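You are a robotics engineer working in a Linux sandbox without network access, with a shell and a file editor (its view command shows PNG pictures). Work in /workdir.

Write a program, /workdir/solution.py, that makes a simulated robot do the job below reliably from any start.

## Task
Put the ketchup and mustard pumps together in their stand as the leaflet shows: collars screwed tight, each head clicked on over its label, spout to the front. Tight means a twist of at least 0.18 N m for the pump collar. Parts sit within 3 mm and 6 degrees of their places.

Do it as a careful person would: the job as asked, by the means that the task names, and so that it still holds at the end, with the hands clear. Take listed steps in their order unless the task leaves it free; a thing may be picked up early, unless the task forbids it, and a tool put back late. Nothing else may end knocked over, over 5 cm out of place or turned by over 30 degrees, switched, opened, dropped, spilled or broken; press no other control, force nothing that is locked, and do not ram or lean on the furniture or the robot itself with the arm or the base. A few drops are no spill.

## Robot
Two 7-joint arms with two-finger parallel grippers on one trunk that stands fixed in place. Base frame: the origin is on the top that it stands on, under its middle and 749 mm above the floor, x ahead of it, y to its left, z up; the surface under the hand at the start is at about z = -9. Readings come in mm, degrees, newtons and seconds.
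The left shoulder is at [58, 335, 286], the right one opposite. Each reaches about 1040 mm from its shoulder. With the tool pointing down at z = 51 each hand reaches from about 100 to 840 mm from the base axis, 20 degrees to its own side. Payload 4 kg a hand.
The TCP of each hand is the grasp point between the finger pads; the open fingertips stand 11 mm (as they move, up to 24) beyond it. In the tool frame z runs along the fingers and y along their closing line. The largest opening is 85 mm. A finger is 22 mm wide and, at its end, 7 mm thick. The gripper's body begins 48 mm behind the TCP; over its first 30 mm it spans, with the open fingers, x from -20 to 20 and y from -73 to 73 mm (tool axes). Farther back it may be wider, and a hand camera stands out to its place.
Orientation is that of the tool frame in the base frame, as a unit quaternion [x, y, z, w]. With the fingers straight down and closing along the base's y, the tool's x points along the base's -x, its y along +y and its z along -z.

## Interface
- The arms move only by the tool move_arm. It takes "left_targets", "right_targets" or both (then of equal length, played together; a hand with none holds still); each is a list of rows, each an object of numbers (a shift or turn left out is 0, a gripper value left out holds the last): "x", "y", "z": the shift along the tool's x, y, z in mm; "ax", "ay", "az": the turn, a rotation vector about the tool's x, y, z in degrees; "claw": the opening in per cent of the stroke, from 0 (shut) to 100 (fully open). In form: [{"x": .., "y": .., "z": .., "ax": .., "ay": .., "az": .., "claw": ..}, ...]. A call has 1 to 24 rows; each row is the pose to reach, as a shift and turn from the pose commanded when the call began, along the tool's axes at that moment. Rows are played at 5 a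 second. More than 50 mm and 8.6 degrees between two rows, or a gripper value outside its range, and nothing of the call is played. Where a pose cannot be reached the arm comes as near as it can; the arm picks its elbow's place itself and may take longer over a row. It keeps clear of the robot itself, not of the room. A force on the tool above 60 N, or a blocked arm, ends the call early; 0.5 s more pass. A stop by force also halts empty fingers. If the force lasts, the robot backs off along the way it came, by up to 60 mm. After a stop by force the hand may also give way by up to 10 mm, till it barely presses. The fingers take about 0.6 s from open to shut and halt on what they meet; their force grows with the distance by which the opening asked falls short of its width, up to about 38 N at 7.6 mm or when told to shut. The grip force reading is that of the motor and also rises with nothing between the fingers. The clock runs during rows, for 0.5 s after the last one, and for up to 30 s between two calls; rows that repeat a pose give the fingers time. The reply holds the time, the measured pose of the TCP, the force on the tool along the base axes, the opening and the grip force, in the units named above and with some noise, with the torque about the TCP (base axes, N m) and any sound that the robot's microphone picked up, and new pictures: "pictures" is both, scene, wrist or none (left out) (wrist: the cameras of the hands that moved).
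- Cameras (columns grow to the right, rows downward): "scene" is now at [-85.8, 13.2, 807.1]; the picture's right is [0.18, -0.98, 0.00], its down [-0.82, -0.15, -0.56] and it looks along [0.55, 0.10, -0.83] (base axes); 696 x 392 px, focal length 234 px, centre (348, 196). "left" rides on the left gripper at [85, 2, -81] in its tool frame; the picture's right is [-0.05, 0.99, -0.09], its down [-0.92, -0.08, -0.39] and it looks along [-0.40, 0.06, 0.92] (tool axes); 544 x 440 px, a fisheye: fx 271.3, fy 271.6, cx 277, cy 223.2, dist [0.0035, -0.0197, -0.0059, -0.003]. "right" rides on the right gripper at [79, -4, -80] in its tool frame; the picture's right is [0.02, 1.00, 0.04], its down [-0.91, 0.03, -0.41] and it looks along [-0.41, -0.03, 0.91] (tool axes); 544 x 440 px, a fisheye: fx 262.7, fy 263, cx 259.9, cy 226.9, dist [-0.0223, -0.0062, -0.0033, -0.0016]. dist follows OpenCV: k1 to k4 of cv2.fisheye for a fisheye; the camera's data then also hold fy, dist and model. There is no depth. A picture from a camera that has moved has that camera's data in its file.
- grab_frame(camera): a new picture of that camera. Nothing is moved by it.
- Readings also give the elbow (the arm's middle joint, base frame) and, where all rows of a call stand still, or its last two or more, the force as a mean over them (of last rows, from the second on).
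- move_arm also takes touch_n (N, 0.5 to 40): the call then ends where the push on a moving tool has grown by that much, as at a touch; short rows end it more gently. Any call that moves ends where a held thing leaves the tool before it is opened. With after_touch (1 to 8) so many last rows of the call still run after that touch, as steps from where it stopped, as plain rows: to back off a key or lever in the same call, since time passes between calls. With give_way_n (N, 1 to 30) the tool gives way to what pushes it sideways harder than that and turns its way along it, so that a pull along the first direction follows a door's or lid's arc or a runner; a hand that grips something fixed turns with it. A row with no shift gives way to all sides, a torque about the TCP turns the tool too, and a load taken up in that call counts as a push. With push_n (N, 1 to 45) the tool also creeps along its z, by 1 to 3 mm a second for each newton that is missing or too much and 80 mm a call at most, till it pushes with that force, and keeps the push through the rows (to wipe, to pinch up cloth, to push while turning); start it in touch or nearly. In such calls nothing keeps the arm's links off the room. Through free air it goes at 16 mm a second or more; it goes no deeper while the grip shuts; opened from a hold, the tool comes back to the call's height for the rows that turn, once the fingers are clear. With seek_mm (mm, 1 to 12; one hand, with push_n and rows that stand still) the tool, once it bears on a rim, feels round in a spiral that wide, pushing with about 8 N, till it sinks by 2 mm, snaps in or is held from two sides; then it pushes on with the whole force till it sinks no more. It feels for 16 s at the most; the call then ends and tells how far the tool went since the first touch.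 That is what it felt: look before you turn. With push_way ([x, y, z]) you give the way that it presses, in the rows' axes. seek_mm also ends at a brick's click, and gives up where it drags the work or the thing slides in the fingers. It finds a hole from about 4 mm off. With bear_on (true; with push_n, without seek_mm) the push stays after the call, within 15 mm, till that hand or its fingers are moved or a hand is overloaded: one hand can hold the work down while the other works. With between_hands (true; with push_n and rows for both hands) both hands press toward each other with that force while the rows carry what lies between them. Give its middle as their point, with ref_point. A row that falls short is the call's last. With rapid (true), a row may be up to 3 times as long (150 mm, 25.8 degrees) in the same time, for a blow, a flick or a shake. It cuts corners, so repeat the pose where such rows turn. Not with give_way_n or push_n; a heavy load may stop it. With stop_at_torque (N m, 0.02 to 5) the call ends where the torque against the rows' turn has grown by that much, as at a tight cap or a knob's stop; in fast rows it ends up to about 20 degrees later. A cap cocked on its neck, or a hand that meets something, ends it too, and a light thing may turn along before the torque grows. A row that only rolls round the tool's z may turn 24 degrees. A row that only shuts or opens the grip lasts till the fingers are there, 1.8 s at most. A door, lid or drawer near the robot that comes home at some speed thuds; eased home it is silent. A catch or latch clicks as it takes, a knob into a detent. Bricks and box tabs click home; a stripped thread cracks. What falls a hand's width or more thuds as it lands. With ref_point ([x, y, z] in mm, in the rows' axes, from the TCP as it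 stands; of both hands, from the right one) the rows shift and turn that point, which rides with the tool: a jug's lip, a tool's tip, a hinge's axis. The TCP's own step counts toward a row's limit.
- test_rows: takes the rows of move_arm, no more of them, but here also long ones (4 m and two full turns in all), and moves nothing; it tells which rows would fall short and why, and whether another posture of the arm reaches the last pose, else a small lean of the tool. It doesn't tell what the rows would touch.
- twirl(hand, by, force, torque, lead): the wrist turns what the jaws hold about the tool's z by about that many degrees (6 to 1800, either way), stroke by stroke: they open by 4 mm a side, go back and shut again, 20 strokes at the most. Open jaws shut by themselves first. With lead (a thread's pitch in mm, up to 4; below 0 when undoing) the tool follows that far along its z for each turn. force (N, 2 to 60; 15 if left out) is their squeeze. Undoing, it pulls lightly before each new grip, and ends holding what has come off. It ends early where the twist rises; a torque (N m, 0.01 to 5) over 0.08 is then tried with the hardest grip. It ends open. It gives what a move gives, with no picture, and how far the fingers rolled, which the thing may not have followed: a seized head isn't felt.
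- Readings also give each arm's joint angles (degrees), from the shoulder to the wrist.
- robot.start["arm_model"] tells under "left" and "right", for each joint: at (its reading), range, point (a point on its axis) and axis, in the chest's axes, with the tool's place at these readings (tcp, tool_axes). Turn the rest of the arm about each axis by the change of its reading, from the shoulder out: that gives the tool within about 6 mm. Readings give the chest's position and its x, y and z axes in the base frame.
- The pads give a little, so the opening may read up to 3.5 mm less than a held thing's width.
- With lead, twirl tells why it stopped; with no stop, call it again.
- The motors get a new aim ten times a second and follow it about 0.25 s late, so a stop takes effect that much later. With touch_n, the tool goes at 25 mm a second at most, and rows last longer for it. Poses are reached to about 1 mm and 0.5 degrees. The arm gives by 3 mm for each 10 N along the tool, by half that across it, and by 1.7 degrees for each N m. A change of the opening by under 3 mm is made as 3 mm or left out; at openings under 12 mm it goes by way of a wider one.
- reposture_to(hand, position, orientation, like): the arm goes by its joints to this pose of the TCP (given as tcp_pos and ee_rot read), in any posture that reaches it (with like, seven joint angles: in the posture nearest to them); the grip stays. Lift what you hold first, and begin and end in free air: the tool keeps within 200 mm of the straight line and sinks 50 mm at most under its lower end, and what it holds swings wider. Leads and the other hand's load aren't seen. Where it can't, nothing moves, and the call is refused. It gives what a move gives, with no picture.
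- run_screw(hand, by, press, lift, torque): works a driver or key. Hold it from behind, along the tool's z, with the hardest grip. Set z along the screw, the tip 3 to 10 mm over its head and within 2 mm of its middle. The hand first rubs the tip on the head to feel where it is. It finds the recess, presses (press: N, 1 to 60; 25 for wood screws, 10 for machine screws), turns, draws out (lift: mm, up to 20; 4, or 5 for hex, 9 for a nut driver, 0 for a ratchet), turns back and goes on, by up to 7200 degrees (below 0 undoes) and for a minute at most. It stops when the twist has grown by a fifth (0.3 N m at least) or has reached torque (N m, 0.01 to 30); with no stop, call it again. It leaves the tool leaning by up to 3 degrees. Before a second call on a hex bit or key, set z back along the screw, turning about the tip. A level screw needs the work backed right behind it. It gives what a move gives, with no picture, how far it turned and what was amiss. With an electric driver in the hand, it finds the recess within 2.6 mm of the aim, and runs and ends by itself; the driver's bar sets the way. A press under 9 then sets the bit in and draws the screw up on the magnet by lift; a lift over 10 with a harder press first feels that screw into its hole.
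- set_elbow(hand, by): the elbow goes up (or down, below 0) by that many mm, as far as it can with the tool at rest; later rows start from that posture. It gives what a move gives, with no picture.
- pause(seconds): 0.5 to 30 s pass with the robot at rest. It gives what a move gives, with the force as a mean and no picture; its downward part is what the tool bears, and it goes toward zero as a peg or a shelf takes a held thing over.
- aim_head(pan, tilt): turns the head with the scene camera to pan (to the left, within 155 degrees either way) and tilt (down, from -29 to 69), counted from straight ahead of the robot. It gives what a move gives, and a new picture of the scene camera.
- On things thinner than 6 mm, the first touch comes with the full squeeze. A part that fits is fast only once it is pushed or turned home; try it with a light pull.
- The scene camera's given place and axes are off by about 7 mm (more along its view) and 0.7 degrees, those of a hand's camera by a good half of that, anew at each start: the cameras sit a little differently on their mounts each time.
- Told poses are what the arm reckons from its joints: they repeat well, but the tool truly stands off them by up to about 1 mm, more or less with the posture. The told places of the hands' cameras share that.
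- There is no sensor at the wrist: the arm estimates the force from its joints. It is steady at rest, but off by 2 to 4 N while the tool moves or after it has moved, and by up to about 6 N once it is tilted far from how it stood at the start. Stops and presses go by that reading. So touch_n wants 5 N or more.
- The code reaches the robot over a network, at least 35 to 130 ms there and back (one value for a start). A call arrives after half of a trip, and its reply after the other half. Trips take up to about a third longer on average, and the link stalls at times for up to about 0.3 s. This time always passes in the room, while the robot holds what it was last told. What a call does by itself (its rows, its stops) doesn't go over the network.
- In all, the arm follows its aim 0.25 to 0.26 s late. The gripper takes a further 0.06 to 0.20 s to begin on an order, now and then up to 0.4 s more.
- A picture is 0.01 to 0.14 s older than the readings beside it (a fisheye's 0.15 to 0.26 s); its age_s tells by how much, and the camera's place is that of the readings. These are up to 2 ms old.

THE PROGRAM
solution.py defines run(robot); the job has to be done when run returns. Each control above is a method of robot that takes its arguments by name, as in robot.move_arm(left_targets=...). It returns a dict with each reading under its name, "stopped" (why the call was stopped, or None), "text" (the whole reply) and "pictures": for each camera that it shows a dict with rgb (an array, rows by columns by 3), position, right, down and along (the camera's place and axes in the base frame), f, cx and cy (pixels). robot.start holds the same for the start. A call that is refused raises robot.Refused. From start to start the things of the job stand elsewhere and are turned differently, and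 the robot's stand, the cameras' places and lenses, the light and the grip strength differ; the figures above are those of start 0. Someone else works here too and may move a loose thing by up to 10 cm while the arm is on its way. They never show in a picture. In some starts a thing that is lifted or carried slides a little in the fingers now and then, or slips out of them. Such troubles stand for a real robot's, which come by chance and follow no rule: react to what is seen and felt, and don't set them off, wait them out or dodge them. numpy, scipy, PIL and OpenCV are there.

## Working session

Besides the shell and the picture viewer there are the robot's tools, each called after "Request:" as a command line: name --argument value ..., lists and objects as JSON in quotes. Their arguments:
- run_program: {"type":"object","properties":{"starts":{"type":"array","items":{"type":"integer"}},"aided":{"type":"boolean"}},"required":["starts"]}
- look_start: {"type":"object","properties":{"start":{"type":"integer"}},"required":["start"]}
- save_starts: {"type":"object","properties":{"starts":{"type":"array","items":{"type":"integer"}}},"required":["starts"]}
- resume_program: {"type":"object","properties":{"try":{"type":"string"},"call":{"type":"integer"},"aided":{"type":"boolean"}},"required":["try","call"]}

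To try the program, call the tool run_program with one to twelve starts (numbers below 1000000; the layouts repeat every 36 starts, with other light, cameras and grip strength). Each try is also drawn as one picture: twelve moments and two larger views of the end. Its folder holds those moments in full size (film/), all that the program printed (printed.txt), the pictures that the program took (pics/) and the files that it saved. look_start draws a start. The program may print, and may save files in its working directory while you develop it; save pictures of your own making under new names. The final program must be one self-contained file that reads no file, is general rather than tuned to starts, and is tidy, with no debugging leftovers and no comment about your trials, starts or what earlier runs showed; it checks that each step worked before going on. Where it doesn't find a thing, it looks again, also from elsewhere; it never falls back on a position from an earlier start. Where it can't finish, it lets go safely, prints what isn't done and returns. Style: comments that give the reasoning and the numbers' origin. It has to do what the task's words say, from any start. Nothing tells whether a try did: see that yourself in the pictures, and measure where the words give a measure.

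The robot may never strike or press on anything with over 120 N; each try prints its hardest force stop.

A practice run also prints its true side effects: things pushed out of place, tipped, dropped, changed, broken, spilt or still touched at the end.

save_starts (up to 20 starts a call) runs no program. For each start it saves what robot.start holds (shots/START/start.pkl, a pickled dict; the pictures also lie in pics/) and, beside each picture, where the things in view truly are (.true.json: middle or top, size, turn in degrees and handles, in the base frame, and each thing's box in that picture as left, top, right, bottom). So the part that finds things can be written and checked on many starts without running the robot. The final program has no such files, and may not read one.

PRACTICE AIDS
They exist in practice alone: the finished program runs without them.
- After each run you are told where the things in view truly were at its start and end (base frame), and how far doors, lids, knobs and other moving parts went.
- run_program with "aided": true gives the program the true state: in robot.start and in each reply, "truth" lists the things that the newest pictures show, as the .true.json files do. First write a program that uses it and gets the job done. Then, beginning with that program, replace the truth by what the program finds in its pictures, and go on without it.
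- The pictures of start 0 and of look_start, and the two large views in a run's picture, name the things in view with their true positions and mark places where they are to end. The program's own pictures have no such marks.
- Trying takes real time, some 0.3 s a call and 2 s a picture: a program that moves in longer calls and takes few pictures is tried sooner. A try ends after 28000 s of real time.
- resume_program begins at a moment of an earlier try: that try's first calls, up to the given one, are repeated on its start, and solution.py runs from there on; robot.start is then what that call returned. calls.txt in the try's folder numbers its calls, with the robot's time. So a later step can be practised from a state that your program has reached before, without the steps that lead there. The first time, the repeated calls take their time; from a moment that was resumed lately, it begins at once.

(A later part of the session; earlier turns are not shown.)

```bash
cd /workdir && cat src/40_scene.py src/30_fit.py
```

```text
# ---------------------------------------------------------------- what is known about the table

# Grades of support. A real thing has 0.7 to 1.2, a look-alike under 0.55, an empty place about 0.15.
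CLEARLY_THERE, CREDIBLE, STILL_THERE, GONE = 0.85, 0.62, 0.5, 0.3
CLEARLY_BETTER = 0.12
SEATED = 4.5    # mm; the cameras judge heights to 2, and a part that hangs on a rim stands 6 too high or more

MAST = Thing(Kind("mast", [tube(124, -20, 900)]), Pose(), 1)    # of the robot's head, with some room round it


class Scene:
    """The stand, the loose parts, the parts that are built in, and what else is in the way."""

    def __init__(self):
        self.stand = None
        self.pumps = {}     # for each kind of head: the parts built in over its label so far
        self.bays = {}      # for each kind of head: its bay's outline in the stand
        self.loose, self.trays, self.sockets, self.leaflet = [], [], [], []

    @property
    def floor(self):
        return self.stand.pose.pos[2]

    @property
    def built(self):
        return [part for parts in self.pumps.values() for part in parts]

    def things(self, *but):
        everything = [self.stand, *self.built, *self.loose, *self.trays, *self.sockets, *self.leaflet]
        return [thing for thing in everything if thing and thing not in but]

    def solid_things(self, *but):
        """The things in which no other part can stand."""
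        return self.things(*self.trays, *self.sockets, *but)

    def missing(self, kind):
        return PARTS[kind] - sum(thing.kind is kind for thing in self.things())

    def seat(self, kind, bay):
        """Where a part belongs, if all were true to the drawing."""
        return Pose(self.stand.outer(lifted(self.bays[bay].at, STEP_OF[kind].home)), self.stand.pose.rot)

    def next_kinds(self):
        """For the bays that the leaflet's present step isn't done for: the kind of part that they need."""
        done = min(map(len, self.pumps.values()))
        return {bay: bay if step.kinds is HEADS else step.kinds[0]
                for bay, pump in self.pumps.items() if len(pump) == done for step in STEPS[done:done + 1]}

    def views_of(self, thing, views):
        """The six nearest views that show most of the thing, hidden by nothing but what it sits in."""
        others = [other for other in self.things(thing) if other.distance(thing.skin).min() > 3]

        def is_clear(view):
            shown = view.shows(view.pixels(thing.edges(view.camera.pos, others)[0]))
            return shown.sum() > 0.6 * len(thing.edges(view.camera.pos, [])[0])

        near = [view for view in views if norm(view.camera.pos - thing.middle) < 600]   # beyond, a pixel is over 2 mm
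        near.sort(key=lambda view: norm(view.camera.pos - thing.middle))
        return list(itertools.islice(filter(is_clear, near), 6))

    def credible(self, guesses, views, rivals, rise=2.0, size=0, askew=0, least=CREDIBLE):
        """Those guesses that hold up in two views or more and stand in no rival, fitted, the best first."""
        known, fits, found = self.things(), [], []
        for guess in guesses:
            showing = self.views_of(guess, views)
            if len(showing) >= 2:
                level = fit(guess, showing, known, (2, 2, rise), 3 * guess.turning, size)
                fits.append(level)
                if askew and level[1] < CLEARLY_THERE:  # it may rest on a rim or another part
                    tilted = fit(guess.at(guess.pose.shifted(4 * UP)), showing, known, (3, 3, 4), (askew, askew, 4))[0]
                    tilted, support = fit(tilted, showing, known, (1, 1, 2), (askew / 2, askew / 2, 1))
                    fits.append((tilted, support - CLEARLY_BETTER))
        note("credible", guesses and guesses[0].kind.name, [(t.middle.round(), round(t.pose.tilt), round(s, 2)) for t, s in fits if s > .5])  # DEBUG
        for thing, support in sorted(fits, key=lambda pair: pair[0].fallen * CLEARLY_BETTER / 2 - pair[1]):
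            apart = (other.distance(thing.skin).min() > -2 and norm(other.middle - thing.middle) > 15
                     for other in rivals + found)
            if support > least and all(apart):
                found.append(thing)
        return found

    def search(self, sample, views, count, but=()):
        eyes = np.array([view.camera.pos[:2] for view in views])
        sample = sample.at(sample.pose.shifted(sample.middle * (-1, -1, 0)))
        return likely_places(sample, views, self.solid_things(*but), eyes.min(0) - 250, eyes.max(0) + 250, count)

    def find_stand(self, views):
        """The stand gives the table's height (to begin with, that of the robot's own foot) and the things' size."""
        for stand in self.credible(self.search(Thing(STAND, Pose(-5 * UP), 1), views, 4), views, [], rise=4, size=3):
            stand = fit(stand, self.views_of(stand, views), [], (1, 1, 2), (0, 0, 1), 1)[0]
            if self.read_labels(stand, views):
                return True
        return False

    def read_labels(self, stand, views):
        """Takes the stand over, with x to its front, if one long face clearly has a yellow and a red label."""
        label = np.stack(np.meshgrid(71, np.linspace(-36, 36, 13), np.linspace(16, 44, 6)), -1)[:, 0]
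        readings = []
        for half_turn, bays in itertools.product((0, 180), (BAYS, BAYS[::-1])):
            turned = stand.at(stand.pose @ Pose(rot=about_z(half_turn)))
            facing = [view for view in views if turned.inner(view.camera.pos)[0] > 130]
            matches = []
            for head, bay in zip(HEADS, bays):
                pixels = [view.pixels(turned.outer(label + lifted(bay.at, 0))) for view in facing]
                matches.append(max([0] + [(head.tone(view.colours(spots)) * view.shows(spots)).mean()
                                          for view, spots in zip(facing, pixels)]))
            readings.append((np.prod(matches), turned, dict(zip(HEADS, bays))))
        second, best = sorted(readings, key=lambda reading: reading[0])[-2:]
        note("labels", [round(r[0], 3) for r in readings], stand.scale)  # DEBUG
        if best[0] > 2 * second[0] + 0.03:
            _, self.stand, self.bays = best
            self.pumps = {head: [] for head in HEADS}
        return self.stand is not None

    def find_leaflet(self, points):
        """The leaflet is the one large sloping face with print on it. It is kept as a flight of steps that holds it."""
        points = points[(points[:, 2] > self.floor + 25) & (points[:, 2] < self.floor + 280)]
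        dice, face = np.random.default_rng(0), points[:0]
        for a, b, c in points[dice.integers(len(points), size=(300, 3))] if len(points) else []:
            normal = unit(np.cross(b - a, c - a))
            on_it = points[(abs((points - a) @ normal) < 3) & (norm(points - (a + b + c) / 3) < 260)]
            if 0.25 < abs(normal[2]) < 0.7 and len(on_it) > len(face):
                face = on_it
        if len(face) < 30:
            return
        normal = np.linalg.svd(face - face.mean(0), full_matrices=False)[2][2]
        normal *= np.sign(normal[2])
        slope = norm(normal[:2]) / normal[2]
        frame = Pose(face.mean(0), about_z(heading(normal))).at_height(self.floor)
        left, right = np.percentile(frame.inner(face)[:, 1], [99, 1])
        foot = frame @ Pose([(face[:, 2].mean() - self.floor) / slope, (left + right) / 2, 0])
        # It is up to 420 wide, 195 deep and 270 tall, with 25 blank at each side.
        # What wasn't seen of it may lie at either end.
        width = 420 + max(370 - (left - right), 0)
        steps = [Prism(Outline(200 - z / slope, width, at=(-95 - z / slope / 2, 0)), z, z + 30)
                 for z in range(0, 270, 30)]
        self.leaflet = [Thing(Kind("leaflet", steps), foot, 1)]

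    def resting(self, kind, rest, place):
        """A part that rests in one of its ways at a place, which is a level pose."""
        return Thing(kind, place @ Pose(self.stand.scale * rest.pos, rest.rot), self.stand.scale)

    def find_parts(self, views, last_resort):
        """Looks for every part that isn't accounted for: first for all that stand level, then for any others.

        As a last resort, the best of the faint matches will do; the hand looks closer before it grips.
        """
        place = Pose((self.floor + TRAY_FLOOR / 2) * UP)
        passes = [(0, CREDIBLE), (10, CREDIBLE)] + [(0, STILL_THERE)] * last_resort
        for (askew, least), kind in itertools.product(passes, PARTS):
            if self.missing(kind):
                # A head looks much the same whichever way it lies, so all its ways are tried at once.
                rests = RESTS[kind] if askew or kind in HEADS else RESTS[kind][:1]
                count = 10 if kind.radius < 15 else 5   # thin things have more look-alikes
                guesses = [guess for rest in rests
                           for guess in self.search(self.resting(kind, rest, place), views, count)]
                rise = 2 if len(rests) == 1 else 4
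                found = self.credible(guesses, views, self.solid_things(), rise, askew=askew, least=least)
                self.loose += found[:self.missing(kind)]

    def find_trays(self, views):
        """Rims and sockets are in the fingers' way. A filled socket is hard to spot, so each part's foot is tried."""
        tray = self.resting(TRAY, Pose(), Pose(self.floor * UP))
        self.trays += self.credible(self.search(tray, views, 3), views, self.trays, rise=1)
        for guest, kind in SOCKETS.items():
            sample = self.resting(kind, Pose(TRAY_FLOOR * UP), tray.pose)
            filled = [sample.at(sample.pose.shifted(part.pose.pos * (1, 1, 0)))
                      for part in self.loose if part.kind is guest]
            self.sockets += self.credible(self.search(sample, views, 8) + filled, views, self.sockets, rise=1)

    def free_places(self):
        """Up to eight level places with much room round them.

        Between the things and the robot's mast there is surely table, but its edge may be right behind them.
        So that counts as 55 mm nearer, which is half the longest part.
        """
        things = [MAST, *self.things()]
        corners = np.vstack([thing.pose.pos if thing in self.leaflet else thing.skin for thing in things])[:, :2]
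        hull = cv2.convexHull(corners.astype(np.float32))
        spots = list(itertools.product(*map(np.arange, corners.min(0), corners.max(0), (15, 15))))
        grid = np.array([(*xy, self.floor) for xy in spots])
        inside = [cv2.pointPolygonTest(hull, xy, True) - 55 for xy in spots]
        room = np.min([inside] + [thing.distance(grid + 8 * UP) for thing in things], 0)
        places = []
        while len(places) < 8 and room.max() > 25:
            spot = grid[room.argmax()]
            on_tray = any(tray.is_under(spot) for tray in self.trays)
            places.append(spot + TRAY_FLOOR * on_tray * UP)
            room[norm(grid - spot) < 90] = 0
        return places

    def track(self, things, views, shift, angle, in_hand, free=True):
        """Moves things, as one body, to where the views show them. Tells whether they are still near where they were.

        Things that aren't free, but held in place by others, are moved only on the strength of a clear view.
        """
        first, *riders = things
        others, angle = self.things(*things) + in_hand, angle * first.turning
        fitted, support = fit(first, views, others, shift, angle, riders=riders)
        if free and support < CLEARLY_THERE:    # a long thing that was moved lengthwise still fits in part
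            farther = fit(first, views, others, np.multiply(shift, (4, 4, 1)), angle * (1, 1, 3), riders=riders)
            if farther[1] > max(support + CLEARLY_BETTER, CREDIBLE):
                fitted, support = farther
        compare(f"x{len(things)} {support:.2f} moved {fitted.middle - first.middle}", fitted)  # DEBUG
        if support < (STILL_THERE if free else CLEARLY_THERE):
            return False
        move_together(things, fitted.pose)
        return True

    def support(self, thing, views):
        """How well a thing still shows where it was; 1 if the views can't tell."""
        clear = self.views_of(thing, views)
        if len(clear) < min(len(views), 2):
            return 1
        return fit(thing, clear, self.things(thing), (1, 1, 0.5), (0, 0, 0.5))[1]

    def find_stand_again(self, views):
        """For a stand that was pushed aside with all in it; that won't have turned its front to the back."""
        load, fits = [self.stand, *self.built], []
        for guess in self.search(self.stand.at(Pose(self.floor * UP)), views, 5, but=load):
            yaw = self.stand.pose.yaw + wrap(guess.pose.yaw - self.stand.pose.yaw, 180)
            stand, *riders = copies = [thing.at(thing.pose) for thing in load]
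            move_together(copies, Pose(guess.pose.pos, about_z(yaw)))
            near = sorted(views, key=lambda view: norm(view.camera.pos - stand.middle))[:4]
            fits.append(fit(stand, near, self.things(*load), (3, 3, 0), (0, 0, 3), riders=riders))
        stand, support = max(fits, key=lambda pair: pair[1], default=(None, 0))
        if support > CREDIBLE:
            move_together(load, stand.pose)

    def take_stock(self, views, last_resort=False):
        """Forgets what these views no longer show in its place, and looks for all that is missing."""
        for bay, pump in self.pumps.items():    # measuring begins anew from the drawing, lest errors add up
            for part in pump:
                part.pose = Pose(self.seat(part.kind, bay).pos, part.pose.rot).at_height(part.pose.pos[2])
        clear = self.views_of(self.stand, views)
        if clear and not self.track([self.stand, *self.built], clear, (3, 3, 0), 2, []):
            self.find_stand_again(views)
        for things, least in ((self.loose, CREDIBLE), (self.trays, STILL_THERE), (self.sockets, GONE)):
            # A table's edge can pass for a fallen part, so a doubtful one has to win the search again.
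            things[:] = [thing for thing in things
                         if self.support(thing, views) > (CLEARLY_THERE if thing.fallen else least)]
        for bay, kind in self.next_kinds().items():     # what left the hand over its seat may well be in it
            if self.missing(kind) and kind is not SPRING:
                seated = Thing(kind, self.seat(kind, bay), self.stand.scale)
                self.pumps[bay] += [part for part in self.credible([seated], views, [])
                                    if norm(part.pose.pos - seated.pose.pos) < SEATED + 5 * (kind in HEADS)]
        self.find_parts(views, last_resort)
        self.find_trays(views)
# ---------------------------------------------------------------- laying a shape onto pictures

class EdgeSearch:
    """What the pictures show across a thing's edges.

    For each edge point: peaks says how much like an edge of this thing the picture is at each of
    the steps (pixels outward), and slopes by how many pixels the point moves outward when the
    thing shifts (3), turns (3) and grows (1, per cent) in the given frame.
    """

    def __init__(self, things, views, others, frame, reach):
        self.steps = np.arange(-reach, reach + 0.1, 0.5)
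        found = [self._search(thing, view, [other for other in (*things, *others) if other is not thing], frame)
                 for thing in things for view in views]
        self.slopes, self.weights, self.usual, self.peaks, self.places = map(np.concatenate, zip(*found))

    def _search(self, thing, view, others, frame):
        points, tangents, inward = thing.edges(view.camera.pos, others)
        shown = view.shows(view.pixels(points), 2)
        points, tangents, inward = points[shown], tangents[shown], inward[shown]
        self.group = np.r_[getattr(self, "group", []), thing.group[shown]]  # DEBUG
        if not len(points):
            return np.zeros((0, 7)), *np.zeros((2, 0)), *np.zeros((2, 0, len(self.steps)))
        pixels = view.pixels(points)
        lens = (view.pixels(points[:, None] + 0.1 * np.eye(3)) - pixels[:, None]) / 0.1
        along = np.einsum("ni,nij->nj", tangents, lens)
        across = unit(along)[:, ::-1] * [1, -1]
        across *= np.where(np.einsum("ni,nij,nj->n", inward, lens, across) > 0, -1, 1)[:, None]
        pull, lever = np.einsum("nij,nj->ni", lens, across) @ frame.rot, frame.inner(points)
        growth = (pull * (lever - frame.inner(thing.pose.pos))).sum(1) / 100
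        slopes = np.c_[pull, np.radians(np.cross(lever, pull)), growth]
        # An edge seen end on, or from far, gives fewer independent pixels than it has points.
        weights = np.minimum(norm(along) * EDGE_STEP / 3, 1.5)

        line = pixels[:, None] + self.steps[:, None] * across[:, None]
        before, middle, after = (view.colours(line + side * unit(along)[:, None]) for side in (-1, 0, 1))
        if thing.ribbed:
            before = middle = after = view.ribs(line, thing.pose.rot[:, 2] @ lens[:, None] * COIL_PITCH)
        colours = ndimage.gaussian_filter1d((before + middle + after) / 3, 1.0, axis=1)
        rise = norm(np.gradient(colours, 0.5, axis=1))
        lengthwise = ndimage.gaussian_filter1d(norm(after - before) / 2, 1.0, axis=1)
        # Contrast counts against the brightness there, so that black on dark teal has its say.
        contrast = np.maximum(rise - lengthwise, 0) / (colours.max(-1) + 0.3)
        inside = 0.4 + 0.6 * np.roll(thing.kind.tone(colours), 3, axis=1)
        if thing.ribbed:    # stripes within, and none without
            within, without = (np.roll(colours.max(-1), steps, axis=1) for steps in (3, -4))
            inside = ramp(within / (without + 0.03), 1, 2.5)
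        lower, upper = np.roll(rise, 1, axis=1), np.roll(rise, -1, axis=1)
        is_peak = (rise > lower) & (rise >= upper) & view.shows(line, 2) & (abs(self.steps) < self.steps[-1] - 1)
        peaks = is_peak * contrast / (contrast + 0.04) * inside
        places = self.steps + 0.25 * is_peak * (upper - lower) / np.maximum(2 * rise - lower - upper, 1e-9)
        return slopes, weights, np.full(len(points), thing.kind.distinct), peaks, places

    def likeness(self, play):
        """peaks, each widened by play pixels."""
        offsets = np.arange(-int(2 * play), int(2 * play) + 1) / 2
        return ndimage.grey_dilation(self.peaks, structure=-(offsets[None] / play) ** 2, mode="constant")

    def best_change(self, spread):
        """The change that most edges speak for: random tries within the spread, drawn ever closer round the best."""
        dice = np.random.default_rng(0)
        tries = dice.normal(size=(1200, 7)) * np.linspace(0, 1.6, 1200)[:, None] ** 0.5
        for play, scatter in ((4, 0.3), (3, 0.15), (2, 0.07), (1.5, 0)):
            columns = np.clip(np.rint(2 * (self.slopes @ (tries * spread).T - self.steps[0])), 0, len(self.steps) - 1)
            votes = self.weights @ np.take_along_axis(self.likeness(play), columns.astype(int), 1)
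            best = tries[np.argsort((tries[:, spread > 0] ** 2).sum(1) / 2 - votes)[:20]]
            tries = np.repeat(best, 20, 0) + scatter * dice.normal(size=(400, 7))
        return best[0] * spread

    def nearest_peaks(self, change):
        misses = self.places - (self.slopes @ change)[:, None]
        worth = self.peaks * np.exp(-(misses / 1.3) ** 2)
        chosen = np.arange(len(worth)), worth.argmax(1)
        return misses[chosen], worth[chosen]

    def refine(self, change, spread, so_far):
        """Least squares on the nearest peaks. A point counts as good to a pixel only, as neighbours err alike."""
        slopes, held = self.slopes * spread, np.where(spread > 0, spread, 1)
        for _ in range(4):
            misses, worth = self.nearest_peaks(change)
            weighted = slopes.T * self.weights * worth
            change = change + spread * np.linalg.solve(weighted @ slopes + np.eye(7),
                                                       weighted @ misses - (so_far + change) / held)
        return change

    def support(self, change):
        """The share of the expected edges that the pictures show, against the usual share."""
        return self.weights @ (self.nearest_peaks(change)[1] / self.usual) / (self.weights.sum() + 5)


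def fit(thing, views, others, shift, angle=(0, 0, 0), size=0, frame=None, riders=()):
    """The thing moved to where its edges lie best on the pictures, and its support there (about 1 if it is real).

    shift, angle and size (per cent) say how far it may be off, as one standard deviation, in the
    given frame or else about its own middle. Riders move with the thing, and their edges count too.
    """
    frame = frame or Pose(thing.middle, about_z(heading(thing.pose.rot[:, 1]) - 90))
    spread, so_far = np.array([*shift, *angle, size], float), np.zeros(7)
    for reach in (24, 5, 5):
        search = EdgeSearch([thing, *riders], views, others, frame, reach)
        change = search.refine(search.best_change(spread) if reach > 5 else np.zeros(7), spread, so_far)
        move = frame @ Pose(change[:3], turn(change[3:6])) @ frame.inverse()
        thing = Thing(thing.kind, move @ thing.pose, thing.scale * (1 + change[6] / 100))
        riders = [rider.at(move @ rider.pose) for rider in riders]
        frame, so_far = frame.shifted(frame.rot @ change[:3]), so_far + change
    return thing, search.support(change)
```

```bash
cd /workdir && ls dev tools && cat dev/endtruth.py tools/endtruth.py && cat dev/centre.py && ls runs | tail -30
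```

```text
dev:
centre.py
drop.py
endtruth.py
exp1.py
exp2.py
flip.py
log.py
lose.py
survey0.py
survey1.py

tools:
brief.sh
build.sh
cam0.py
camstats.py
crops.py
data.py
dims.py
ed.py
end.py
ends.py
endtruth.py
fallen.py
final_off.py
findtest.py
grouptest.py
hb.sh
headbias.py
hist_off.py
lg.sh
lib0.py
mont.py
neartest.py
plain.py
plantest.py
pr.sh
refind.py
replay.py
slides.py
stat.py
supports.py
tab.py
tones.py
whitedata.py
whitetest.py
yellow.py
import pickle
def note(*a): pass
def compare(*a): pass
def run(robot):
    seen=[]; read=Arm._read
    def keep(self,reply):
        seen.extend(reply.get('truth') or []); return read(self,reply)
    Arm._read=keep; Job(robot).survey(0)
    pickle.dump(seen,open('truth.pkl','wb')); print(any('stand' in t['name'] for t in seen))
import sys,pickle,numpy as np
np.set_printoptions(precision=1,suppress=True)
for d in sys.argv[1:]:
    T=[t for t in pickle.load(open(d+'/truth.pkl','rb')) if 'centre' in t]
    s=[t for t in T if 'stand' in t['name']][-1]; sc=max(s['size'])/196
    u=np.array([np.cos(np.radians(s['yaw'])),np.sin(np.radians(s['yaw']))]); f=np.array([u[1],-u[0]]); last={}
    print(d,'stand',s['centre'],s['yaw'],'scale %.3f'%sc)
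    for k in T:
        p=np.array(k['centre'],float)-s['centre']; nm=k['name'].split()[-1]
        if abs(p[:2]@f)<60 and 30<abs(p[:2]@u)<70:
            sg=np.sign(p[:2]@u); z=dict(jar=55.7,lid=110.7,barrel=76,spring=50,plunger=127.5,collar=126.2,head=178.6)[nm]
            e=np.array([p[:2]@f-37.5*sc*(nm=='head'),p[:2]@u-sg*49.2*sc,p[2]+(29.5-z)*sc]); last[nm,sg]='%s %s %.1f tilt %s'%(nm,e,np.linalg.norm(e),k['tilt'])
    for sg in(-1,1): print('  ','; '.join(v for (n,g),v in last.items() if g==sg))

def note(*a): pass
compare=note
np.set_printoptions(suppress=True,precision=1)
def run(robot):
    arm=Arm(robot,'right'); arm.camera_error=Pose([3.2143864066323236, -3.257288980896221, 1.1023997409800013],np.array([[0.9999851751210723, 0.004159710492833997, -0.0035137368561391396], [-0.004162748662812685, 0.9999909678238807, -0.0008577844884064422], [0.0035101369843120126, 0.000872398575254589, 0.9999934589081457]])); arm.white=np.array([198.5, 212.62155151367188, 177.92149353027344],np.float32)
    F=Pose([398.3,-86.6,-7],about_z(34.2)); sc=.984; bay=F.outer([0,-49.2*sc,0]); top=arm.tool
    T={k:Thing(k,Pose(bay+z*sc*UP,F.rot),sc) for k,z in((JAR,6),(LID,98),(COLLAR,113),(KETCHUP_HEAD,165))}; T[STAND]=Thing(STAND,F,sc)
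    def show(tag):
        arm.follow([top]); r=arm.play([arm.tool],pictures='wrist'); v=arm.corrected(View('right',r['pictures']['right'],arm.tool,arm.opening)); o=[]
        for k in r['truth']:
            if 'centre' in k and norm((np.array(k['centre'])-bay)[:2])<42 and k['name'].split()[-1] in('jar','lid','head'): o.append('%s %s t%d'%(k['name'].split()[-1],(F.inner(k['centre'])-F.inner(bay)-[37.5*sc*('head' in k['name']),0,0])[:2],k['tilt']))
        for k in (STAND,LID,KETCHUP_HEAD):
            t,s=fit(T[k],[v],[x for x in T.values() if x is not T[k]],(1.5,1.5,0),(0,0,1)); o.append('seen %s %s'%(k.name[:3],T[k].pose.inner(t.pose.pos)[:2]))
        print(tag,' '.join(o))
    show('before')
    for d in ((-2,0),(-2,0),(-2,0),(2,0),(2,0),(-2,1.5),(0,-1.5),(-1,0)):
        arm.set_opening(48.5); v=arm.look(); h=fit(T[KETCHUP_HEAD],[v],[],(1.5,1.5,0),(0,0,1))[0]; g=Pose(h.pose.pos,top.rot)
        arm.plumb(g.at_height(212)); arm.feel(g.at_height(188),4); arm.set_opening(0); p0=arm.tool.pos
        arm.follow([arm.tool.shifted(F.rot@[*d,0])]); p1=arm.tool.pos; arm.set_opening(48.5); arm.plumb(arm.tool.shifted(40*UP)); show('%s went %s'%(d,((p1-p0)@F.rot)[:2]))
046_start4478
046_start4589
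046_start4700
046_start4811
046_start4922
046_start5033
046_start5144
046_start5255
047_start4033
048_start5144
049_start1033
049_start1092
049_start2497
049_start3301
049_start3519
049_start4033
050_start5762
050_start5874
050_start5985
050_start6096
050_start6207
050_start6318
050_start6429
050_start6541
050_start6652
050_start6762
050_start6871
050_start6982
052_start6207
053_start6207
```

```bash
cd /workdir && cat src/60_plan.py && sed -n 60,161p src/25_things.py
```

```text
# ---------------------------------------------------------------- planning grips and ways

# The robot's arms as things in the way, with some room round them.
ARM_FOOT = Kind("arm's foot", [tube(104, -20, 345)])
RESTING_ARM = Kind("resting arm", [Prism(Outline(460, 116, 55, at=(175, 0)), 280, 900),
                                   Prism(Outline(220, 180, 80, at=(430, 0)), 300, 900)])

FIRST_LIFT = 32     # mm; out of the deepest socket
OVERLOOK = 60       # mm over a goal from which the camera sees it past the fingers and what they hold
MOST_LEAN = 60      # of the hand; beyond that, the wrist comes too near the table
CLEAR_OF_FEET = 240     # the x from which a hand can turn with a jar in it: the feet end at 110
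LEANS = sorted(range(-56, 57, 8), key=abs)

# Margins round a way, in mm: the one wished for, the least to plan on, and the least to go by
# if things turn out to be closer once they are measured from near.
MARGINS = 25, 15, 8

Plan = collections.namedtuple("Plan", "cost arm part grip bay")


class Grip:
    """A way to hold a part: the tool's pose in its frame, its width between the pads, the opening to come with."""

    def __init__(self, part, tips, width, gap):
        """tips: the tool's axes and the place midway between the fingertips, in the part's frame."""
        self.width, self.opening = width, width + 2 * gap
        # At a fallen part, the fingertips have to stay off what it lies on.
        corners = (part.pose @ tips).outer([(x, side * (self.opening / 2 + 7), 0)
                                            for x in (-11, 11) for side in (-1, 1)])
        self.lift = max(part.skin[:, 2].min() + 1.5 - corners[:, 2].min(), 0) if part.fallen else 0
        self.tool = tips.shifted(self.lift * UP @ part.pose.rot) @ Pose(-finger_reach(width) * UP)


def grip_at_top(part, spot, width, yaw, lean, gap):
    # A leaning pad reaches deepest with a corner, 11 mm off its middle. Its middle line crosses the part's
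    # axis a little behind the tip, so that it still bears on a good length.
    depth, angle = part.scale * STEP_OF[part.kind].depth + 6 * part.fallen, np.radians(abs(lean))
    behind = min(depth / 2, 8)
    below_top = depth - behind * np.cos(angle) - 11 * np.sin(angle)
    crossing = part.scale * np.array([*spot, part.kind.height]) - below_top * UP
    return Grip(part, Pose(crossing, hand_down(yaw, lean)) @ Pose(behind * UP), width, gap)


def grips(part, lean):
    """The ways to hold a part for building it in, at a given lean to its axis, each with a cost for being awkward.

    A fallen part needs no others: a hand that leans by 45 degrees to take it leans as much when the part is upright.
    """
    width = part.scale * STEP_OF[part.kind].width
    if part.kind is JAR:    # across its width, else by a wall
        holds = [((x, 0), width, yaw, abs(x) / 20) for x in (0, -22, 22) for yaw in (0, 180)]
        holds += [((0, y), 3, yaw, 4) for y in (-27, 27) for yaw in (0, 180)]
        holds += [((x, 0), 3, yaw, 5) for x in (-57.5, 57.5) for yaw in (90, 270)]
    elif part.kind in HEADS:    # the spout has to pass between the fingers, best toward the camera
        holds = [((0, 0), width, yaw + off, abs(off) / 30 + yaw / 360)
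                 for yaw in (0, 180) for off in range(-39, 40, 13)]
    else:
        holds = [((0, 0), width, yaw, 0) for yaw in range(0, 360, 15)]
    return [(cost + (gap < 7) + abs(lean) / 16, grip_at_top(part, spot, width, yaw, lean, gap))
            for spot, width, yaw, cost in holds for gap in (7, 4.5)]


def shifting_grips(part):
    """More ways to hold a head or a fallen rod, good enough to move and turn it.

    Near the table the hand can swing only so far between taking and putting down. So a head is
    righted in stages: by its hub from its top onto its rim, by its flat faces onto its hub's
    edge, and from there upright by its spout.
    """
    holds = []  # where the pads' middle line crosses the part, its width there, and the tool's axes
    if part.kind in HEADS and part.pose.tilt > 135:     # a leaning pad's corner goes 13 deeper; the hub is 12 long
        holds = [((0, 0, z), 23.5, about_x(180) @ hand_down(yaw, lean))
                 for z in (-2.5, -4) for yaw in range(0, 360, 18) for lean in LEANS]
    elif part.kind in HEADS:
        places = [((0, 0, 13.75), 27.5, roll) for roll in (90, 270)]
        places += [((x, 0, 19), 10, roll) for x in (34, 55) for roll in range(0, 360, 9)]
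        holds = [(spot, width, about_x(roll) @ hand_down(yaw, lean))
                 for spot, width, roll in places for yaw in (0, 180) for lean in (0, -20, 20)]
    elif part.fallen and not part.kind.symmetry:
        holds = [((0, 0, z), 2 * prism.outline.radius, hand_down(yaw, lean + more))
                 for z in part.kind.height * np.linspace(0.07, 0.93, 7)
                 for prism in part.kind.prisms if prism.bottom < z < prism.top
                 for yaw, lean in ((0, 90), (180, -90)) for more in range(-40, 41, 20)]
    choices = []
    for (spot, width, rot), gap in itertools.product(holds, (7, 3)):
        grip = Grip(part, Pose(part.scale * np.array(spot), rot) @ Pose(7 * UP), part.scale * width, gap)
        # The tips should go 7 past the middle. A round thing that they barely pass is squeezed out like a pip.
        choices.append(((gap < 7) + grip.lift ** 2 / 2 + norm(part.outer(spot) - part.middle) / 20, grip))
    return choices


@functools.lru_cache(None)
def hand_cloud(opening):
    """The hand's surface, thinned to one point in each 5 mm cell; the outermost, which lie lowest, are kept."""
    points = np.vstack(hand_pieces(opening))
    points = points[np.argsort(-abs(points[:, :2]).sum(1) - points[:, 2])]
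    return points[np.unique(np.rint(points / 5), axis=0, return_index=True)[1]]


def height_of_hand(pose, opening):
    """How low the hand comes behind its pads; they alone may touch the table."""
    cloud = hand_cloud(round(opening))
    return pose.outer(cloud[cloud[:, 2] < -15])[:, 2].min()


def least_tilt(part, grip):
    """How near to upright a part can be put down with a grip, the hand 10 mm clear of the table."""
    for rest in RESTS[part.kind]:
        tool = rest @ grip.tool
        if tool.lean < MOST_LEAN - 5 and height_of_hand(tool, grip.opening) > 10:
            return rest.tilt
    return part.pose.tilt


def clearance(points, obstacles, enough):
    """The least distance between points and obstacles, as far as it is under enough."""
    low, high = points.min(0), points.max(0)
    for thing in obstacles:
        middle, extent = thing.middle, thing.extent + max(enough, 0)
        if norm(np.clip(middle, low, high) - middle) < extent:
            near = points[((points - middle) ** 2).sum(1) < extent ** 2]
            enough = thing.distance(near).min(initial=enough)
    return enough


def squeeze_cost(room):
    """Nothing for 9 mm of room or more; under 1.5 mm, which is how well things are measured, it won't do."""
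    return max(9 - room, 0) ** 2 / 7 if room > 1.5 else np.inf


class Planner:
    """Chooses grips and ways for one arm."""

    def __init__(self, scene, arm, other):
        self.scene, self.arm = scene, arm
        foot = Pose(other.shoulder, about_z(other.sign * REST_AZIMUTH)).at_height(0)
        self.robot_parts = [MAST, Thing(ARM_FOOT, foot, 1), Thing(RESTING_ARM, foot, 1)]
        self.own_foot = Thing(ARM_FOOT, Pose(arm.shoulder).at_height(0), 1)

    def room(self, pose, opening, held=None, but=(), enough=9):
        """How far the hand, what it holds (given in the tool's frame) and the arm's links stay off everything."""
        obstacles, cloud = self.scene.things(*but) + self.robot_parts, hand_cloud(round(opening))
        over_table = height_of_hand(pose, opening) - self.scene.floor - TRAY_FLOOR
        if held:
            cloud = np.vstack([cloud, held.skin])
        # The links are 46 mm in radius, and the elbow may stray from where it is reckoned.
        return min(over_table, clearance(pose.outer(cloud), obstacles + [self.own_foot], enough),
                   clearance(self.arm.links(pose), obstacles, enough + 56) - 56)

    def strain(self, pose):
        """The cost of working at a pose: a wrist rolled far, a wrist or elbow so straight that small moves
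        spin it, or a hand that crosses the table's middle by over 250 mm and crowds the resting arm."""
        if not self.arm.reaches([pose, pose.shifted(20 * UP)]):
            return np.inf
        twist, bend, roll = abs(self.arm.posture(pose)[4:])
        stretch, across = norm(self.arm.wrist(pose)), -self.arm.sign * pose.pos[1]
        return (roll / 150 + (max(roll, twist, 125) - 125) / 8 + max(20 - bend, 0) / 5 + max(stretch - 715, 0) / 7
                + max(across - 250, 0) / 20)

    def way(self, start, end, opening, held=None, margin=MARGINS[1]):
        """Up, across and down: three paths, the middle one above any loose part and clear of all by the margin.

        There are two detours: forward out from between the robot's feet, where there is no room to turn;
        and with the hand straightened, since one that leans far may not get round with its wrist.
        """
        hang = 25 if not held else max(25, end.pos[2] - end.outer(held.skin)[:, 2].min())
        heights = np.arange(max(start.pos[2], end.pos[2], self.scene.floor + 145 + hang), 480, 30)
        forwards = {False, min(start.pos[0], end.pos[0]) < CLEAR_OF_FEET}
        for straighten, forward, z in itertools.product((False, True), sorted(forwards), heights):
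            corners = [start.at_height(z), end.at_height(z)]
            if straighten or forward:
                corners[1:1] = [Pose(corner.pos + (forward * max(CLEAR_OF_FEET - corner.pos[0], 0), 0, 0),
                                     hand_down(corner.yaw) if straighten else corner.rot) for corner in corners]
            across = [pose for a, b in zip(corners, corners[1:]) for pose in self.arm.arc(a, b)]
            down = self.arm.arc(corners[-1], end)
            if self.arm.reaches(across + down) and all(self.room(pose, opening, held, enough=margin + 1) > margin
                                                       for pose in across):
                return self.arm.arc(start, corners[0]), across, down
        return None

    @staticmethod
    def let_go_height(part, tool, grip):
        """How far above its seat the fingers have to let go of a part. tool: their pose in the part's frame."""
        step = STEP_OF[part.kind]
        lowest = tool.outer(hand_cloud(round(grip.width)))[:, 2].min()
        return max(part.scale * (step.ledge - step.home) + 2 - lowest, 0)

    def settings(self, part, grip, bay):
        """The ways to set a gripped part in, the best first: cost, its turn in the seat, the tool's pose over it."""
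        step, found = STEP_OF[part.kind], []
        entry, let_go = part.scale * (step.entry - step.home), self.let_go_height(part, grip.tool, grip)
        for yaw in range(0, 360, part.kind.symmetry or 30):
            tool = self.scene.seat(part.kind, bay) @ Pose(rot=about_z(yaw)) @ grip.tool
            cost = max(self.strain(tool.shifted(rise * UP)) for rise in (let_go, entry))
            if cost < np.inf:
                cost += squeeze_cost(self.room(tool.shifted((let_go + 7) * UP), grip.opening))
                found.append((cost, yaw, tool.shifted((entry + OVERLOOK) * UP)))
        return sorted((setting for setting in found if setting[0] < np.inf), key=lambda setting: setting[0])

    def pickups(self, part, choices, failed, limit, but=()):
        """Those of some grips, with their costs, that can be taken where the part is. failed: tool poses to shun."""
        for cost, grip in choices:
            tool = part.pose @ grip.tool
            slope = np.degrees(np.arcsin(abs(tool.rot[2, 1]) - 1e-9))    # of the closing line
            if tool.lean < MOST_LEAN:
                failures = sum(arm is self.arm and norm(tool.pos - pose.pos) < 25 and tool.angle_to(pose) < 25
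                               for arm, pose in failed)
                cost += tool.lean / 16 + slope / 3 + self.strain(tool) + 6 * failures
                if cost < limit() and part.distance(tool.outer(hand_cloud(round(grip.opening)))).min() > 1:
                    cost += squeeze_cost(self.room(tool, grip.opening, but=(part, *but)))
                    if cost < limit() and self.way(self.arm.resting_pose, tool.shifted(130 * UP), grip.opening):
                        yield cost, grip

    def best_plan(self, part, bay, failed, limit):
        """The cheapest plan to bring a part to a bay, if one costs less than limit."""
        best = None
        for lean in LEANS:
            choices = grips(part, lean) if abs(lean) / 8 < limit and not (part.fallen and part.kind in HEADS) else []
            choices.sort(key=lambda choice: choice[0] + self.strain(part.pose @ choice[1].tool))
            for cost, grip in self.pickups(part, choices, failed, lambda: limit):
                held, raised = part.at(grip.tool.inverse()), (part.pose @ grip.tool).shifted(FIRST_LIFT * UP)
                for more, _, over in self.settings(part, grip, bay)[:3]:
                    if cost + more < limit and self.way(raised, over, grip.width, held):
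                        limit = cost + more
                        best = Plan(limit, self.arm, part, grip, bay)
        return best

    def best_shift(self, part, failed, limit):
        """The cheapest way just to pick a part up, as a plan without a bay. Best is a grip that can right it."""
        best, choices = None, shifting_grips(part) or [choice for lean in LEANS for choice in grips(part, lean)]
        if part.kind in HEADS:
            choices = [(cost + least_tilt(part, grip) / 5, grip) for cost, grip in choices]
        for limit, grip in self.pickups(part, choices, failed, lambda: limit):
            best = Plan(limit, self.arm, part, grip, None)
        return best

    def put_downs(self, held, grip):
        """Where a held part can be put down, upright first: the part as it would rest there, and the tool's pose."""
        places = self.scene.free_places()
        for rest in RESTS[held.kind]:
            found = []
            for place, yaw in itertools.product(places, range(0, 360, 30)):
                part = self.scene.resting(held.kind, rest, Pose(place, about_z(yaw)))
                part.pose = part.pose.shifted((place - part.skin.mean(0)) * (1, 1, 0))
                tool = part.pose @ held.pose.inverse()
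                if tool.lean < MOST_LEAN and (cost := self.strain(tool)) < np.inf:
                    room = self.room(tool, grip.opening, held, enough=20)
                    found.append((cost + squeeze_cost(room) + (20 - room) / 10, part, tool))
            yield from (entry[1:] for entry in sorted(found, key=lambda entry: entry[0])[:30] if entry[0] < np.inf)
RESTS = {JAR: [Pose(), lying(28.5, roll=90), lying(59, -90)],
         LID: [Pose()],
         BARREL: [Pose(), lying(12.7, -88)],
         SPRING: [Pose(), lying(9, -90)],
         PLUNGER: [Pose(), lying(10.6, -93)],
         COLLAR: [Pose(), lying(22.5, -90)],
         **dict.fromkeys(HEADS, [lying(4, 2.5), lying(11, 5.5, 66), lying(11, 5.5, -66),
                                 lying(17.5, 8, 90), lying(17.5, 8, -90), lying(28.3, 3, 180)])}

# The leaflet's steps. Heights are those over the table, measured on a built pump.
Step = collections.namedtuple("Step", [
    "kinds",
    "base",     # what the part is centred on
    "home",     # where its foot ends; for a collar, before it is screwed down
    "slack",    # how far over that it may first bear: a jar on its bay's walls, a head on its catch
    "entry",    # where its foot can first meet what is built already
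    "ledge",    # what the fingertips have to stay above
    "width",    # how thick the part is where it is gripped
    "depth",    # how far below its top the fingertips go
])
STEPS = [Step([JAR], STAND, 6, 9, 59, 59, 57, 28),
         Step([LID], JAR, 98, 3, 104, 107, 36, 13.5),
         Step([BARREL], LID, 15, 4, 123.5, 123.5, 33, 13),
         Step([SPRING], BARREL, 20, 4, 135, 135, 18, 14),
         Step([PLUNGER], BARREL, 79, 6, 135, 135, 12, 30),
         Step([COLLAR], PLUNGER, 119, 3, 175, 107, 45, 17),
         Step(HEADS, PLUNGER, 165, 7.5, 175, 139, 35, 18)]
STEP_OF = {kind: step for step in STEPS for kind in step.kinds}


class Thing:
    """One thing of a kind, where it is and how large."""

    def __init__(self, kind, pose, scale):
        self.kind, self.pose, self.scale = kind, pose, scale

    def at(self, pose):
        return Thing(self.kind, pose, self.scale)

    def outer(self, points):
        return self.pose.outer(self.scale * np.asarray(points))

    def inner(self, points):
        return self.pose.inner(points) / self.scale

    @property
    def middle(self):
        return self.outer(UP * self.kind.height / 2)

    @property
    def skin(self):
        return self.outer(self.kind.skin)

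    @property
    def fallen(self):
        return self.pose.tilt > 45

    @property
    def ribbed(self):
        """A fallen spring shows no rims, and its flanks are ragged: it is known by its stripes."""
        return self.kind is SPRING and self.fallen

    @property
    def turning(self):
        """Whether it is free to be turned about x, y and z: what stands level stays so."""
        if self.pose.tilt > 3:
            return np.array([not self.fallen or self.kind.symmetry > 0, 1, 1], float)
        return np.array([0, 0, self.kind.symmetry > 0], float)

    @property
    def extent(self):
        return self.scale * np.hypot(self.kind.radius, self.kind.height / 2)

    def distance(self, points):
        local = self.inner(points)
        return self.scale * np.min([solid.distance(local) for solid in self.kind.solids], 0)

    def is_under(self, point):
        return self.kind.prisms[0].outline.distance(self.inner(point)) < 0

    def hides(self, eye, points, prisms):
        return np.any([prism.hides(self.inner(eye), self.inner(points)) for prism in prisms], 0)

    def edges(self, eye, others):
        """Points on the edges that show from eye, their directions and the way into the material."""
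        found = [np.stack(np.broadcast_arrays(*edge))
                 for shape in self.kind.drawn for edge in shape.edges(self.inner(eye))]
        points, tangents, inward = np.concatenate(found, 1)
        points, sight = self.outer(points), unit(self.middle - eye)
        shown = ~self.hides(eye, points, self.kind.prisms)
        for other in others:
            if norm(np.cross(other.middle - eye, sight)) < self.extent + other.extent:
                shown &= ~other.hides(eye, points, other.kind.solids)
        self.group = np.concatenate([[k] * e.shape[1] for k, e in enumerate(found)])[shown]  # DEBUG
        return points[shown], tangents[shown] @ self.pose.rot.T, inward[shown] @ self.pose.rot.T


def move_together(things, pose):
    """Puts the first of the things at a pose, and takes the others along."""
    move = pose @ things[0].pose.inverse()
    for thing in things:
        thing.pose = move @ thing.pose
```

```bash
cd /workdir && cat src/00_head.py && sed -n 1,60p src/25_things.py && cat tools/headbias.py tools/replay.py
```

```text
"""Assemble the ketchup and mustard pumps in their stand.

Both hands first survey the table from above. The pictures tell how the cameras truly sit, and
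shapes laid onto their edges give the stand, its labels and every part. Then one arm at a time
builds in jars, lids, barrels, springs, plungers, collars and heads, in the leaflet's order. Each
part is measured before it is gripped, in the fingers and in its seat, and is lowered by feel.
At the end each head is measured against the stand and set straight over its label.
After any setback the robot looks where things are now, and goes on from there.

Units are mm, degrees and newtons; places are in the base frame unless a name says otherwise.
"""
import collections
import functools
import itertools

import cv2
import numpy as np
from scipy import ndimage
from scipy.spatial.transform import Rotation

UP = np.array([0.0, 0.0, 1.0])


class Trouble(Exception):
    """A step did not work out; the message says what was seen or felt."""


# ---------------------------------------------------------------- frames

def turn(vector):
    """Rotation matrix of a rotation vector in degrees."""
    return cv2.Rodrigues(np.radians(np.asarray(vector, float)))[0]


def turn_vector(rot):
    return Rotation.from_matrix(rot).as_rotvec(degrees=True)


def about_z(angle):
    return turn([0, 0, angle])


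def about_x(angle):
    return turn([angle, 0, 0])


def about_y(angle):
    return turn([0, angle, 0])


def heading(vector):
    return np.degrees(np.arctan2(vector[1], vector[0]))


def wrap(angle, period=360):
    return (angle + period / 2) % period - period / 2


def norm(vectors):
    return np.linalg.norm(vectors, axis=-1)


def unit(vectors):
    return vectors / (norm(vectors)[..., None] + 1e-12)


class Pose:
    """A rigid frame: where its origin is and how its axes (the columns of rot) point."""

    def __init__(self, pos=(0, 0, 0), rot=None):
        self.pos = np.array(pos, float)
        self.rot = np.eye(3) if rot is None else rot

    def __matmul__(self, other):
        return Pose(self.outer(other.pos), self.rot @ other.rot)

    def inverse(self):
        rot = np.linalg.inv(self.rot)   # with the transpose, rounding errors would triple at each measurement
        return Pose(-rot @ self.pos, rot)

    def outer(self, points):
        """Points given in this frame, seen from the frame that it lies in."""
        return np.asarray(points) @ self.rot.T + self.pos

    def inner(self, points):
        return (np.asarray(points) - self.pos) @ self.rot

    def shifted(self, shift):
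        return Pose(self.pos + shift, self.rot)

    def at_height(self, z):
        return Pose([self.pos[0], self.pos[1], z], self.rot)

    def toward(self, other, share):
        """The pose that lies so much of the way to another."""
        swing = turn_vector(self.rot.T @ other.rot)
        return Pose(self.pos + share * (other.pos - self.pos), self.rot @ turn(share * swing))

    def angle_to(self, other):
        return np.degrees(np.arccos(np.clip(((self.rot * other.rot).sum() - 1) / 2, -1, 1)))

    @property
    def yaw(self):
        return heading(self.rot[:, 0])

    @property
    def tilt(self):
        return np.degrees(np.arccos(np.clip(self.rot[2, 2], -1, 1)))

    @property
    def lean(self):
        """For a tool: how far it is from pointing straight down."""
        return 180 - self.tilt


def hand_down(yaw, lean=0.0):
    """Tool axes with the fingers down and the camera's side (tool x) toward yaw.

    A lean turns the tool about its closing line, so the pads stay upright; above 0 it takes the
    wrist toward the camera's side.
    """
    return about_z(yaw) @ about_y(lean) @ np.diag([1.0, -1.0, -1.0])
# ---------------------------------------------------------------- the things of the job

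class Kind:
    """A sort of thing. Its frame has the origin under its axis and x along its length, to the front.

    distinct: the share of its edges that pictures usually show; mirroring steel shows fewest.
    cuts: the heights at which its cross-section is looked for.
    symmetry: the turn after which it looks the same, 0 for a round thing.
    bulk: prisms that take up room but are not drawn.
    """

    def __init__(self, name, prisms, tone=None, distinct=1, cuts=(), symmetry=0, wires=(), bulk=()):
        self.name, self.prisms, self.tone, self.distinct = name, prisms, tone, distinct
        self.cuts, self.symmetry = cuts, symmetry
        self.drawn, self.solids = [*prisms, *wires], [*prisms, *bulk]
        self.height = max(prism.top for prism in prisms)
        self.skin = np.vstack([solid.rims for solid in self.solids])
        self.radius = norm(self.skin[:, :2]).max()


def tube(width, bottom, top, *bore):
    return Prism(Outline(width), bottom, top, *map(Outline, bore))


def pump_head(name, tone):
    return Kind(name, [tube(23.5, 0, 12), tube(35, 12, 25.5), tube(31, 25.5, 27.5)], tone, 0.45, [20], 360,
                wires=[Wire([(18, 0, 19), (76, 0, 19), (88, 0, 6)], 10)],
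                bulk=[Prism(Outline(36, 10, at=(33, 0)), 12, 23), Prism(Outline(48, 10, 4, at=(69, 0)), 3, 23)])


# Sizes as the hand cameras measure them. One factor for all of them is measured at the stand and the jars.
BAYS = [Outline(120, 59.2, 2, at=(0, side * 49.2)) for side in (1, -1)]
STAND = Kind("stand", [Prism(Outline(141.5, 195), 0, 57), Prism(Outline(137, 190.5), 57, 59, *BAYS)],
             STEEL, 0.6, [58], 180)
JAR = Kind("jar", [Prism(Outline(118, 57, 5), 2.4, 98, Outline(112, 51, 2))], WHITE, 0.6, [97], 180)
LID = Kind("lid", [Prism(Outline(119.8, 58.8), 6.2, 9.2), tube(36.2, 9.8, 25.7, 27.8)], DARK, 0.55, [8, 25], 180,
           bulk=[Prism(Outline(110, 49), 0, 6)])
BARREL = Kind("barrel", [tube(25.5, 1, 108), tube(33, 108, 120, 21.8)], STEEL, 0.4, [119])
SPRING = Kind("spring", [tube(17.3, 0.5, 58.5)], COILS, 0.4, [25, 40, 55])
COIL_PITCH = 7.5    # mm from one of its eight turns to the next
PLUNGER = Kind("plunger", [tube(19.8, 1, 11.8), tube(12, 11.8, 85), tube(9.3, 85, 95.7)], WHITE, 0.5, [35, 55, 75, 94])
COLLAR = Kind("collar", [tube(45, 1, 25.8, 12.5)], DARK, 0.55, [25])
MUSTARD_HEAD, KETCHUP_HEAD = HEADS = pump_head("mustard head", YELLOW), pump_head("ketchup head", RED)
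TRAY = Kind("tray", [Prism(Outline(274, 215, 10), 1, 8, Outline(265, 206, 6))], TEAL, 0.5, [7], 180)
TRAY_FLOOR = 4      # mm over the table
SOCKETS = {part: Kind("tray socket", [tube(bore + 6, 0, height, bore)], TEAL, 0.55, [height - 0.5])
           for part, bore, height in ((BARREL, 28, 24.5), (PLUNGER, 22.5, 14), (SPRING, 20.5, 14))}

# How many there are of each part, the most striking first: what is found no longer misleads the search for the rest.
PARTS = {JAR: 2, LID: 2, COLLAR: 2, BARREL: 2, MUSTARD_HEAD: 1, KETCHUP_HEAD: 1, PLUNGER: 2, SPRING: 2}


def lying(height, pitch=0.0, roll=0.0):
    return Pose(height * UP, about_y(pitch) @ about_x(roll))


# The ways in which a part can rest on a level top, upright first. An upright head is taken halfway
# between two cases: it nods by 1 degree, and by 4 where a tray's peg lifts it 6 mm. On its side
# it lies on its hub's edge or on its rim alone.
RESTS = {JAR: [Pose(), lying(28.5, roll=90), lying(59, -90)],
# seen vs true head offset against the stand in the views after press_home
from replay import *
import glob,sys
np.set_printoptions(precision=1,suppress=True,linewidth=200)
R=[]
for d in sorted(sum([glob.glob(f'/workdir/runs/{n}_*') for n in sys.argv[1:]],[])):
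    if 'put together' not in open(d+'/printed.txt').read(): continue
    r=Run(d.split('/')[-1]); n=0; ev=[]
    for l in open(d+'/log.txt'):
        if l[0].isdigit(): n=int(l.split()[0])
        elif 'press_home' in l: ev.append(n)
    for n in ev:
        ns=[m for m in r.ns if m>n][:2]; vs=[r.view(m) for m in ns]; T=r.things(ns[1])
        st=next(t for t in T if t.kind is STAND); h=min((t for t in T if t.kind in HEADS),key=lambda t:norm(t.middle-vs[0].tool.pos))
        hf=[t for l,t in r.fits(ns[1]) if t.kind in HEADS][0]
        sf=[Thing(STAND,Pose(f[3],f[4]),f[5]) for f in r.L['fits'] if f[1]=='stand' and f[0]<=n][-1]
        k=next(k for k in r.by[ns[1]]['truth'] if 'centre' in k and h.kind.name.split()[0] in k['name'] and k['name'].endswith('head'))
        ks=next(k for k in r.by[ns[1]]['truth'] if 'stand' in k['name'] and 'centre' in k)
        F=Pose(ks['centre'],about_z(ks['yaw']-90)); tr=F.inner(k['centre'])[:2]; sg=np.sign(tr[1]); nom=np.array([37.5,sg*49.2])*r.sc; tr=tr-nom
        o=[t for t in T if t is not st]; row=[tr]
        for V in (vs,vs[1:],vs[:1]):
            s2,sp=fit(sf,V,o,(1.2,1.2,0),(0,0,.7)); h2,hp=fit(hf,V,[],(1,1,0),(0,0,1))
            row.append(s2.pose.inner(h2.outer([37.5,0,0]))[:2]-nom)
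        row.append(sf.pose.inner(hf.outer([37.5,0,0]))[:2]-nom)
        R.append(row); print(d[-12:],vs[0].side[0],'handyaw %4.0f'%wrap(vs[0].tool.yaw-F.yaw),*row,'%.2f'%sp,flush=True)
R=np.array(R); print('true',R[:,0].mean(0),R[:,0].std(0))
for i in range(1,5): print(i,(R[:,i]-R[:,0]).mean(0),(R[:,i]-R[:,0]).std(0),'seen sd',R[:,i].std(0))
from data import *
import os,re
class Run:
    def __init__(s,d):
        s.d='/workdir/runs/'+d; s.L=pickle.load(open(s.d+'/log.pkl','rb'))
        s.pics=[(n,k,r) for n,name,k,r in s.L['calls'] if r.get('pictures')]
        fs=sorted([f for f in os.listdir(s.d+'/pics') if f.endswith('.png') and not f.startswith('000')],key=lambda f:int(f.split('_')[0]))
        s.files=dict(zip([p[0] for p in s.pics],fs[-len(s.pics):])); s.by={n:r for n,name,k,r in s.L['calls']}
        s.sc=next(f[5] for f in s.L['fits']) if s.L.get('fits') else 1; s.ns=[p[0] for p in s.pics]
    def view(s,n):
        r=s.by[n]; side=list(r['pictures'])[0]; p=dict(r['pictures'][side]); p['rgb']=cv2.imread(s.d+'/pics/'+s.files[n])[...,::-1]
        v=View(side,p,Pose(r[side+'_tcp_pos'],Rotation.from_quat(r[side+'_ee_rot']).as_matrix()),r[side+'_width'])
        a=s.L['arms'][side]; v.camera=v.told@Pose(a[0],a[1]); v.white=a[2]; return v
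    def things(s,n):
        return [Thing(KINDS[kindof(k['name'])],tpose(k,s.sc),s.sc) for k in s.by[n]['truth'] if 'centre' in k and kindof(k['name']) in KINDS]
    def fits(s,n): return [(f[2],Thing(KINDS[f[1]],Pose(f[3],f[4]),f[5])) for f in s.L['fits'] if f[0]==n]
```

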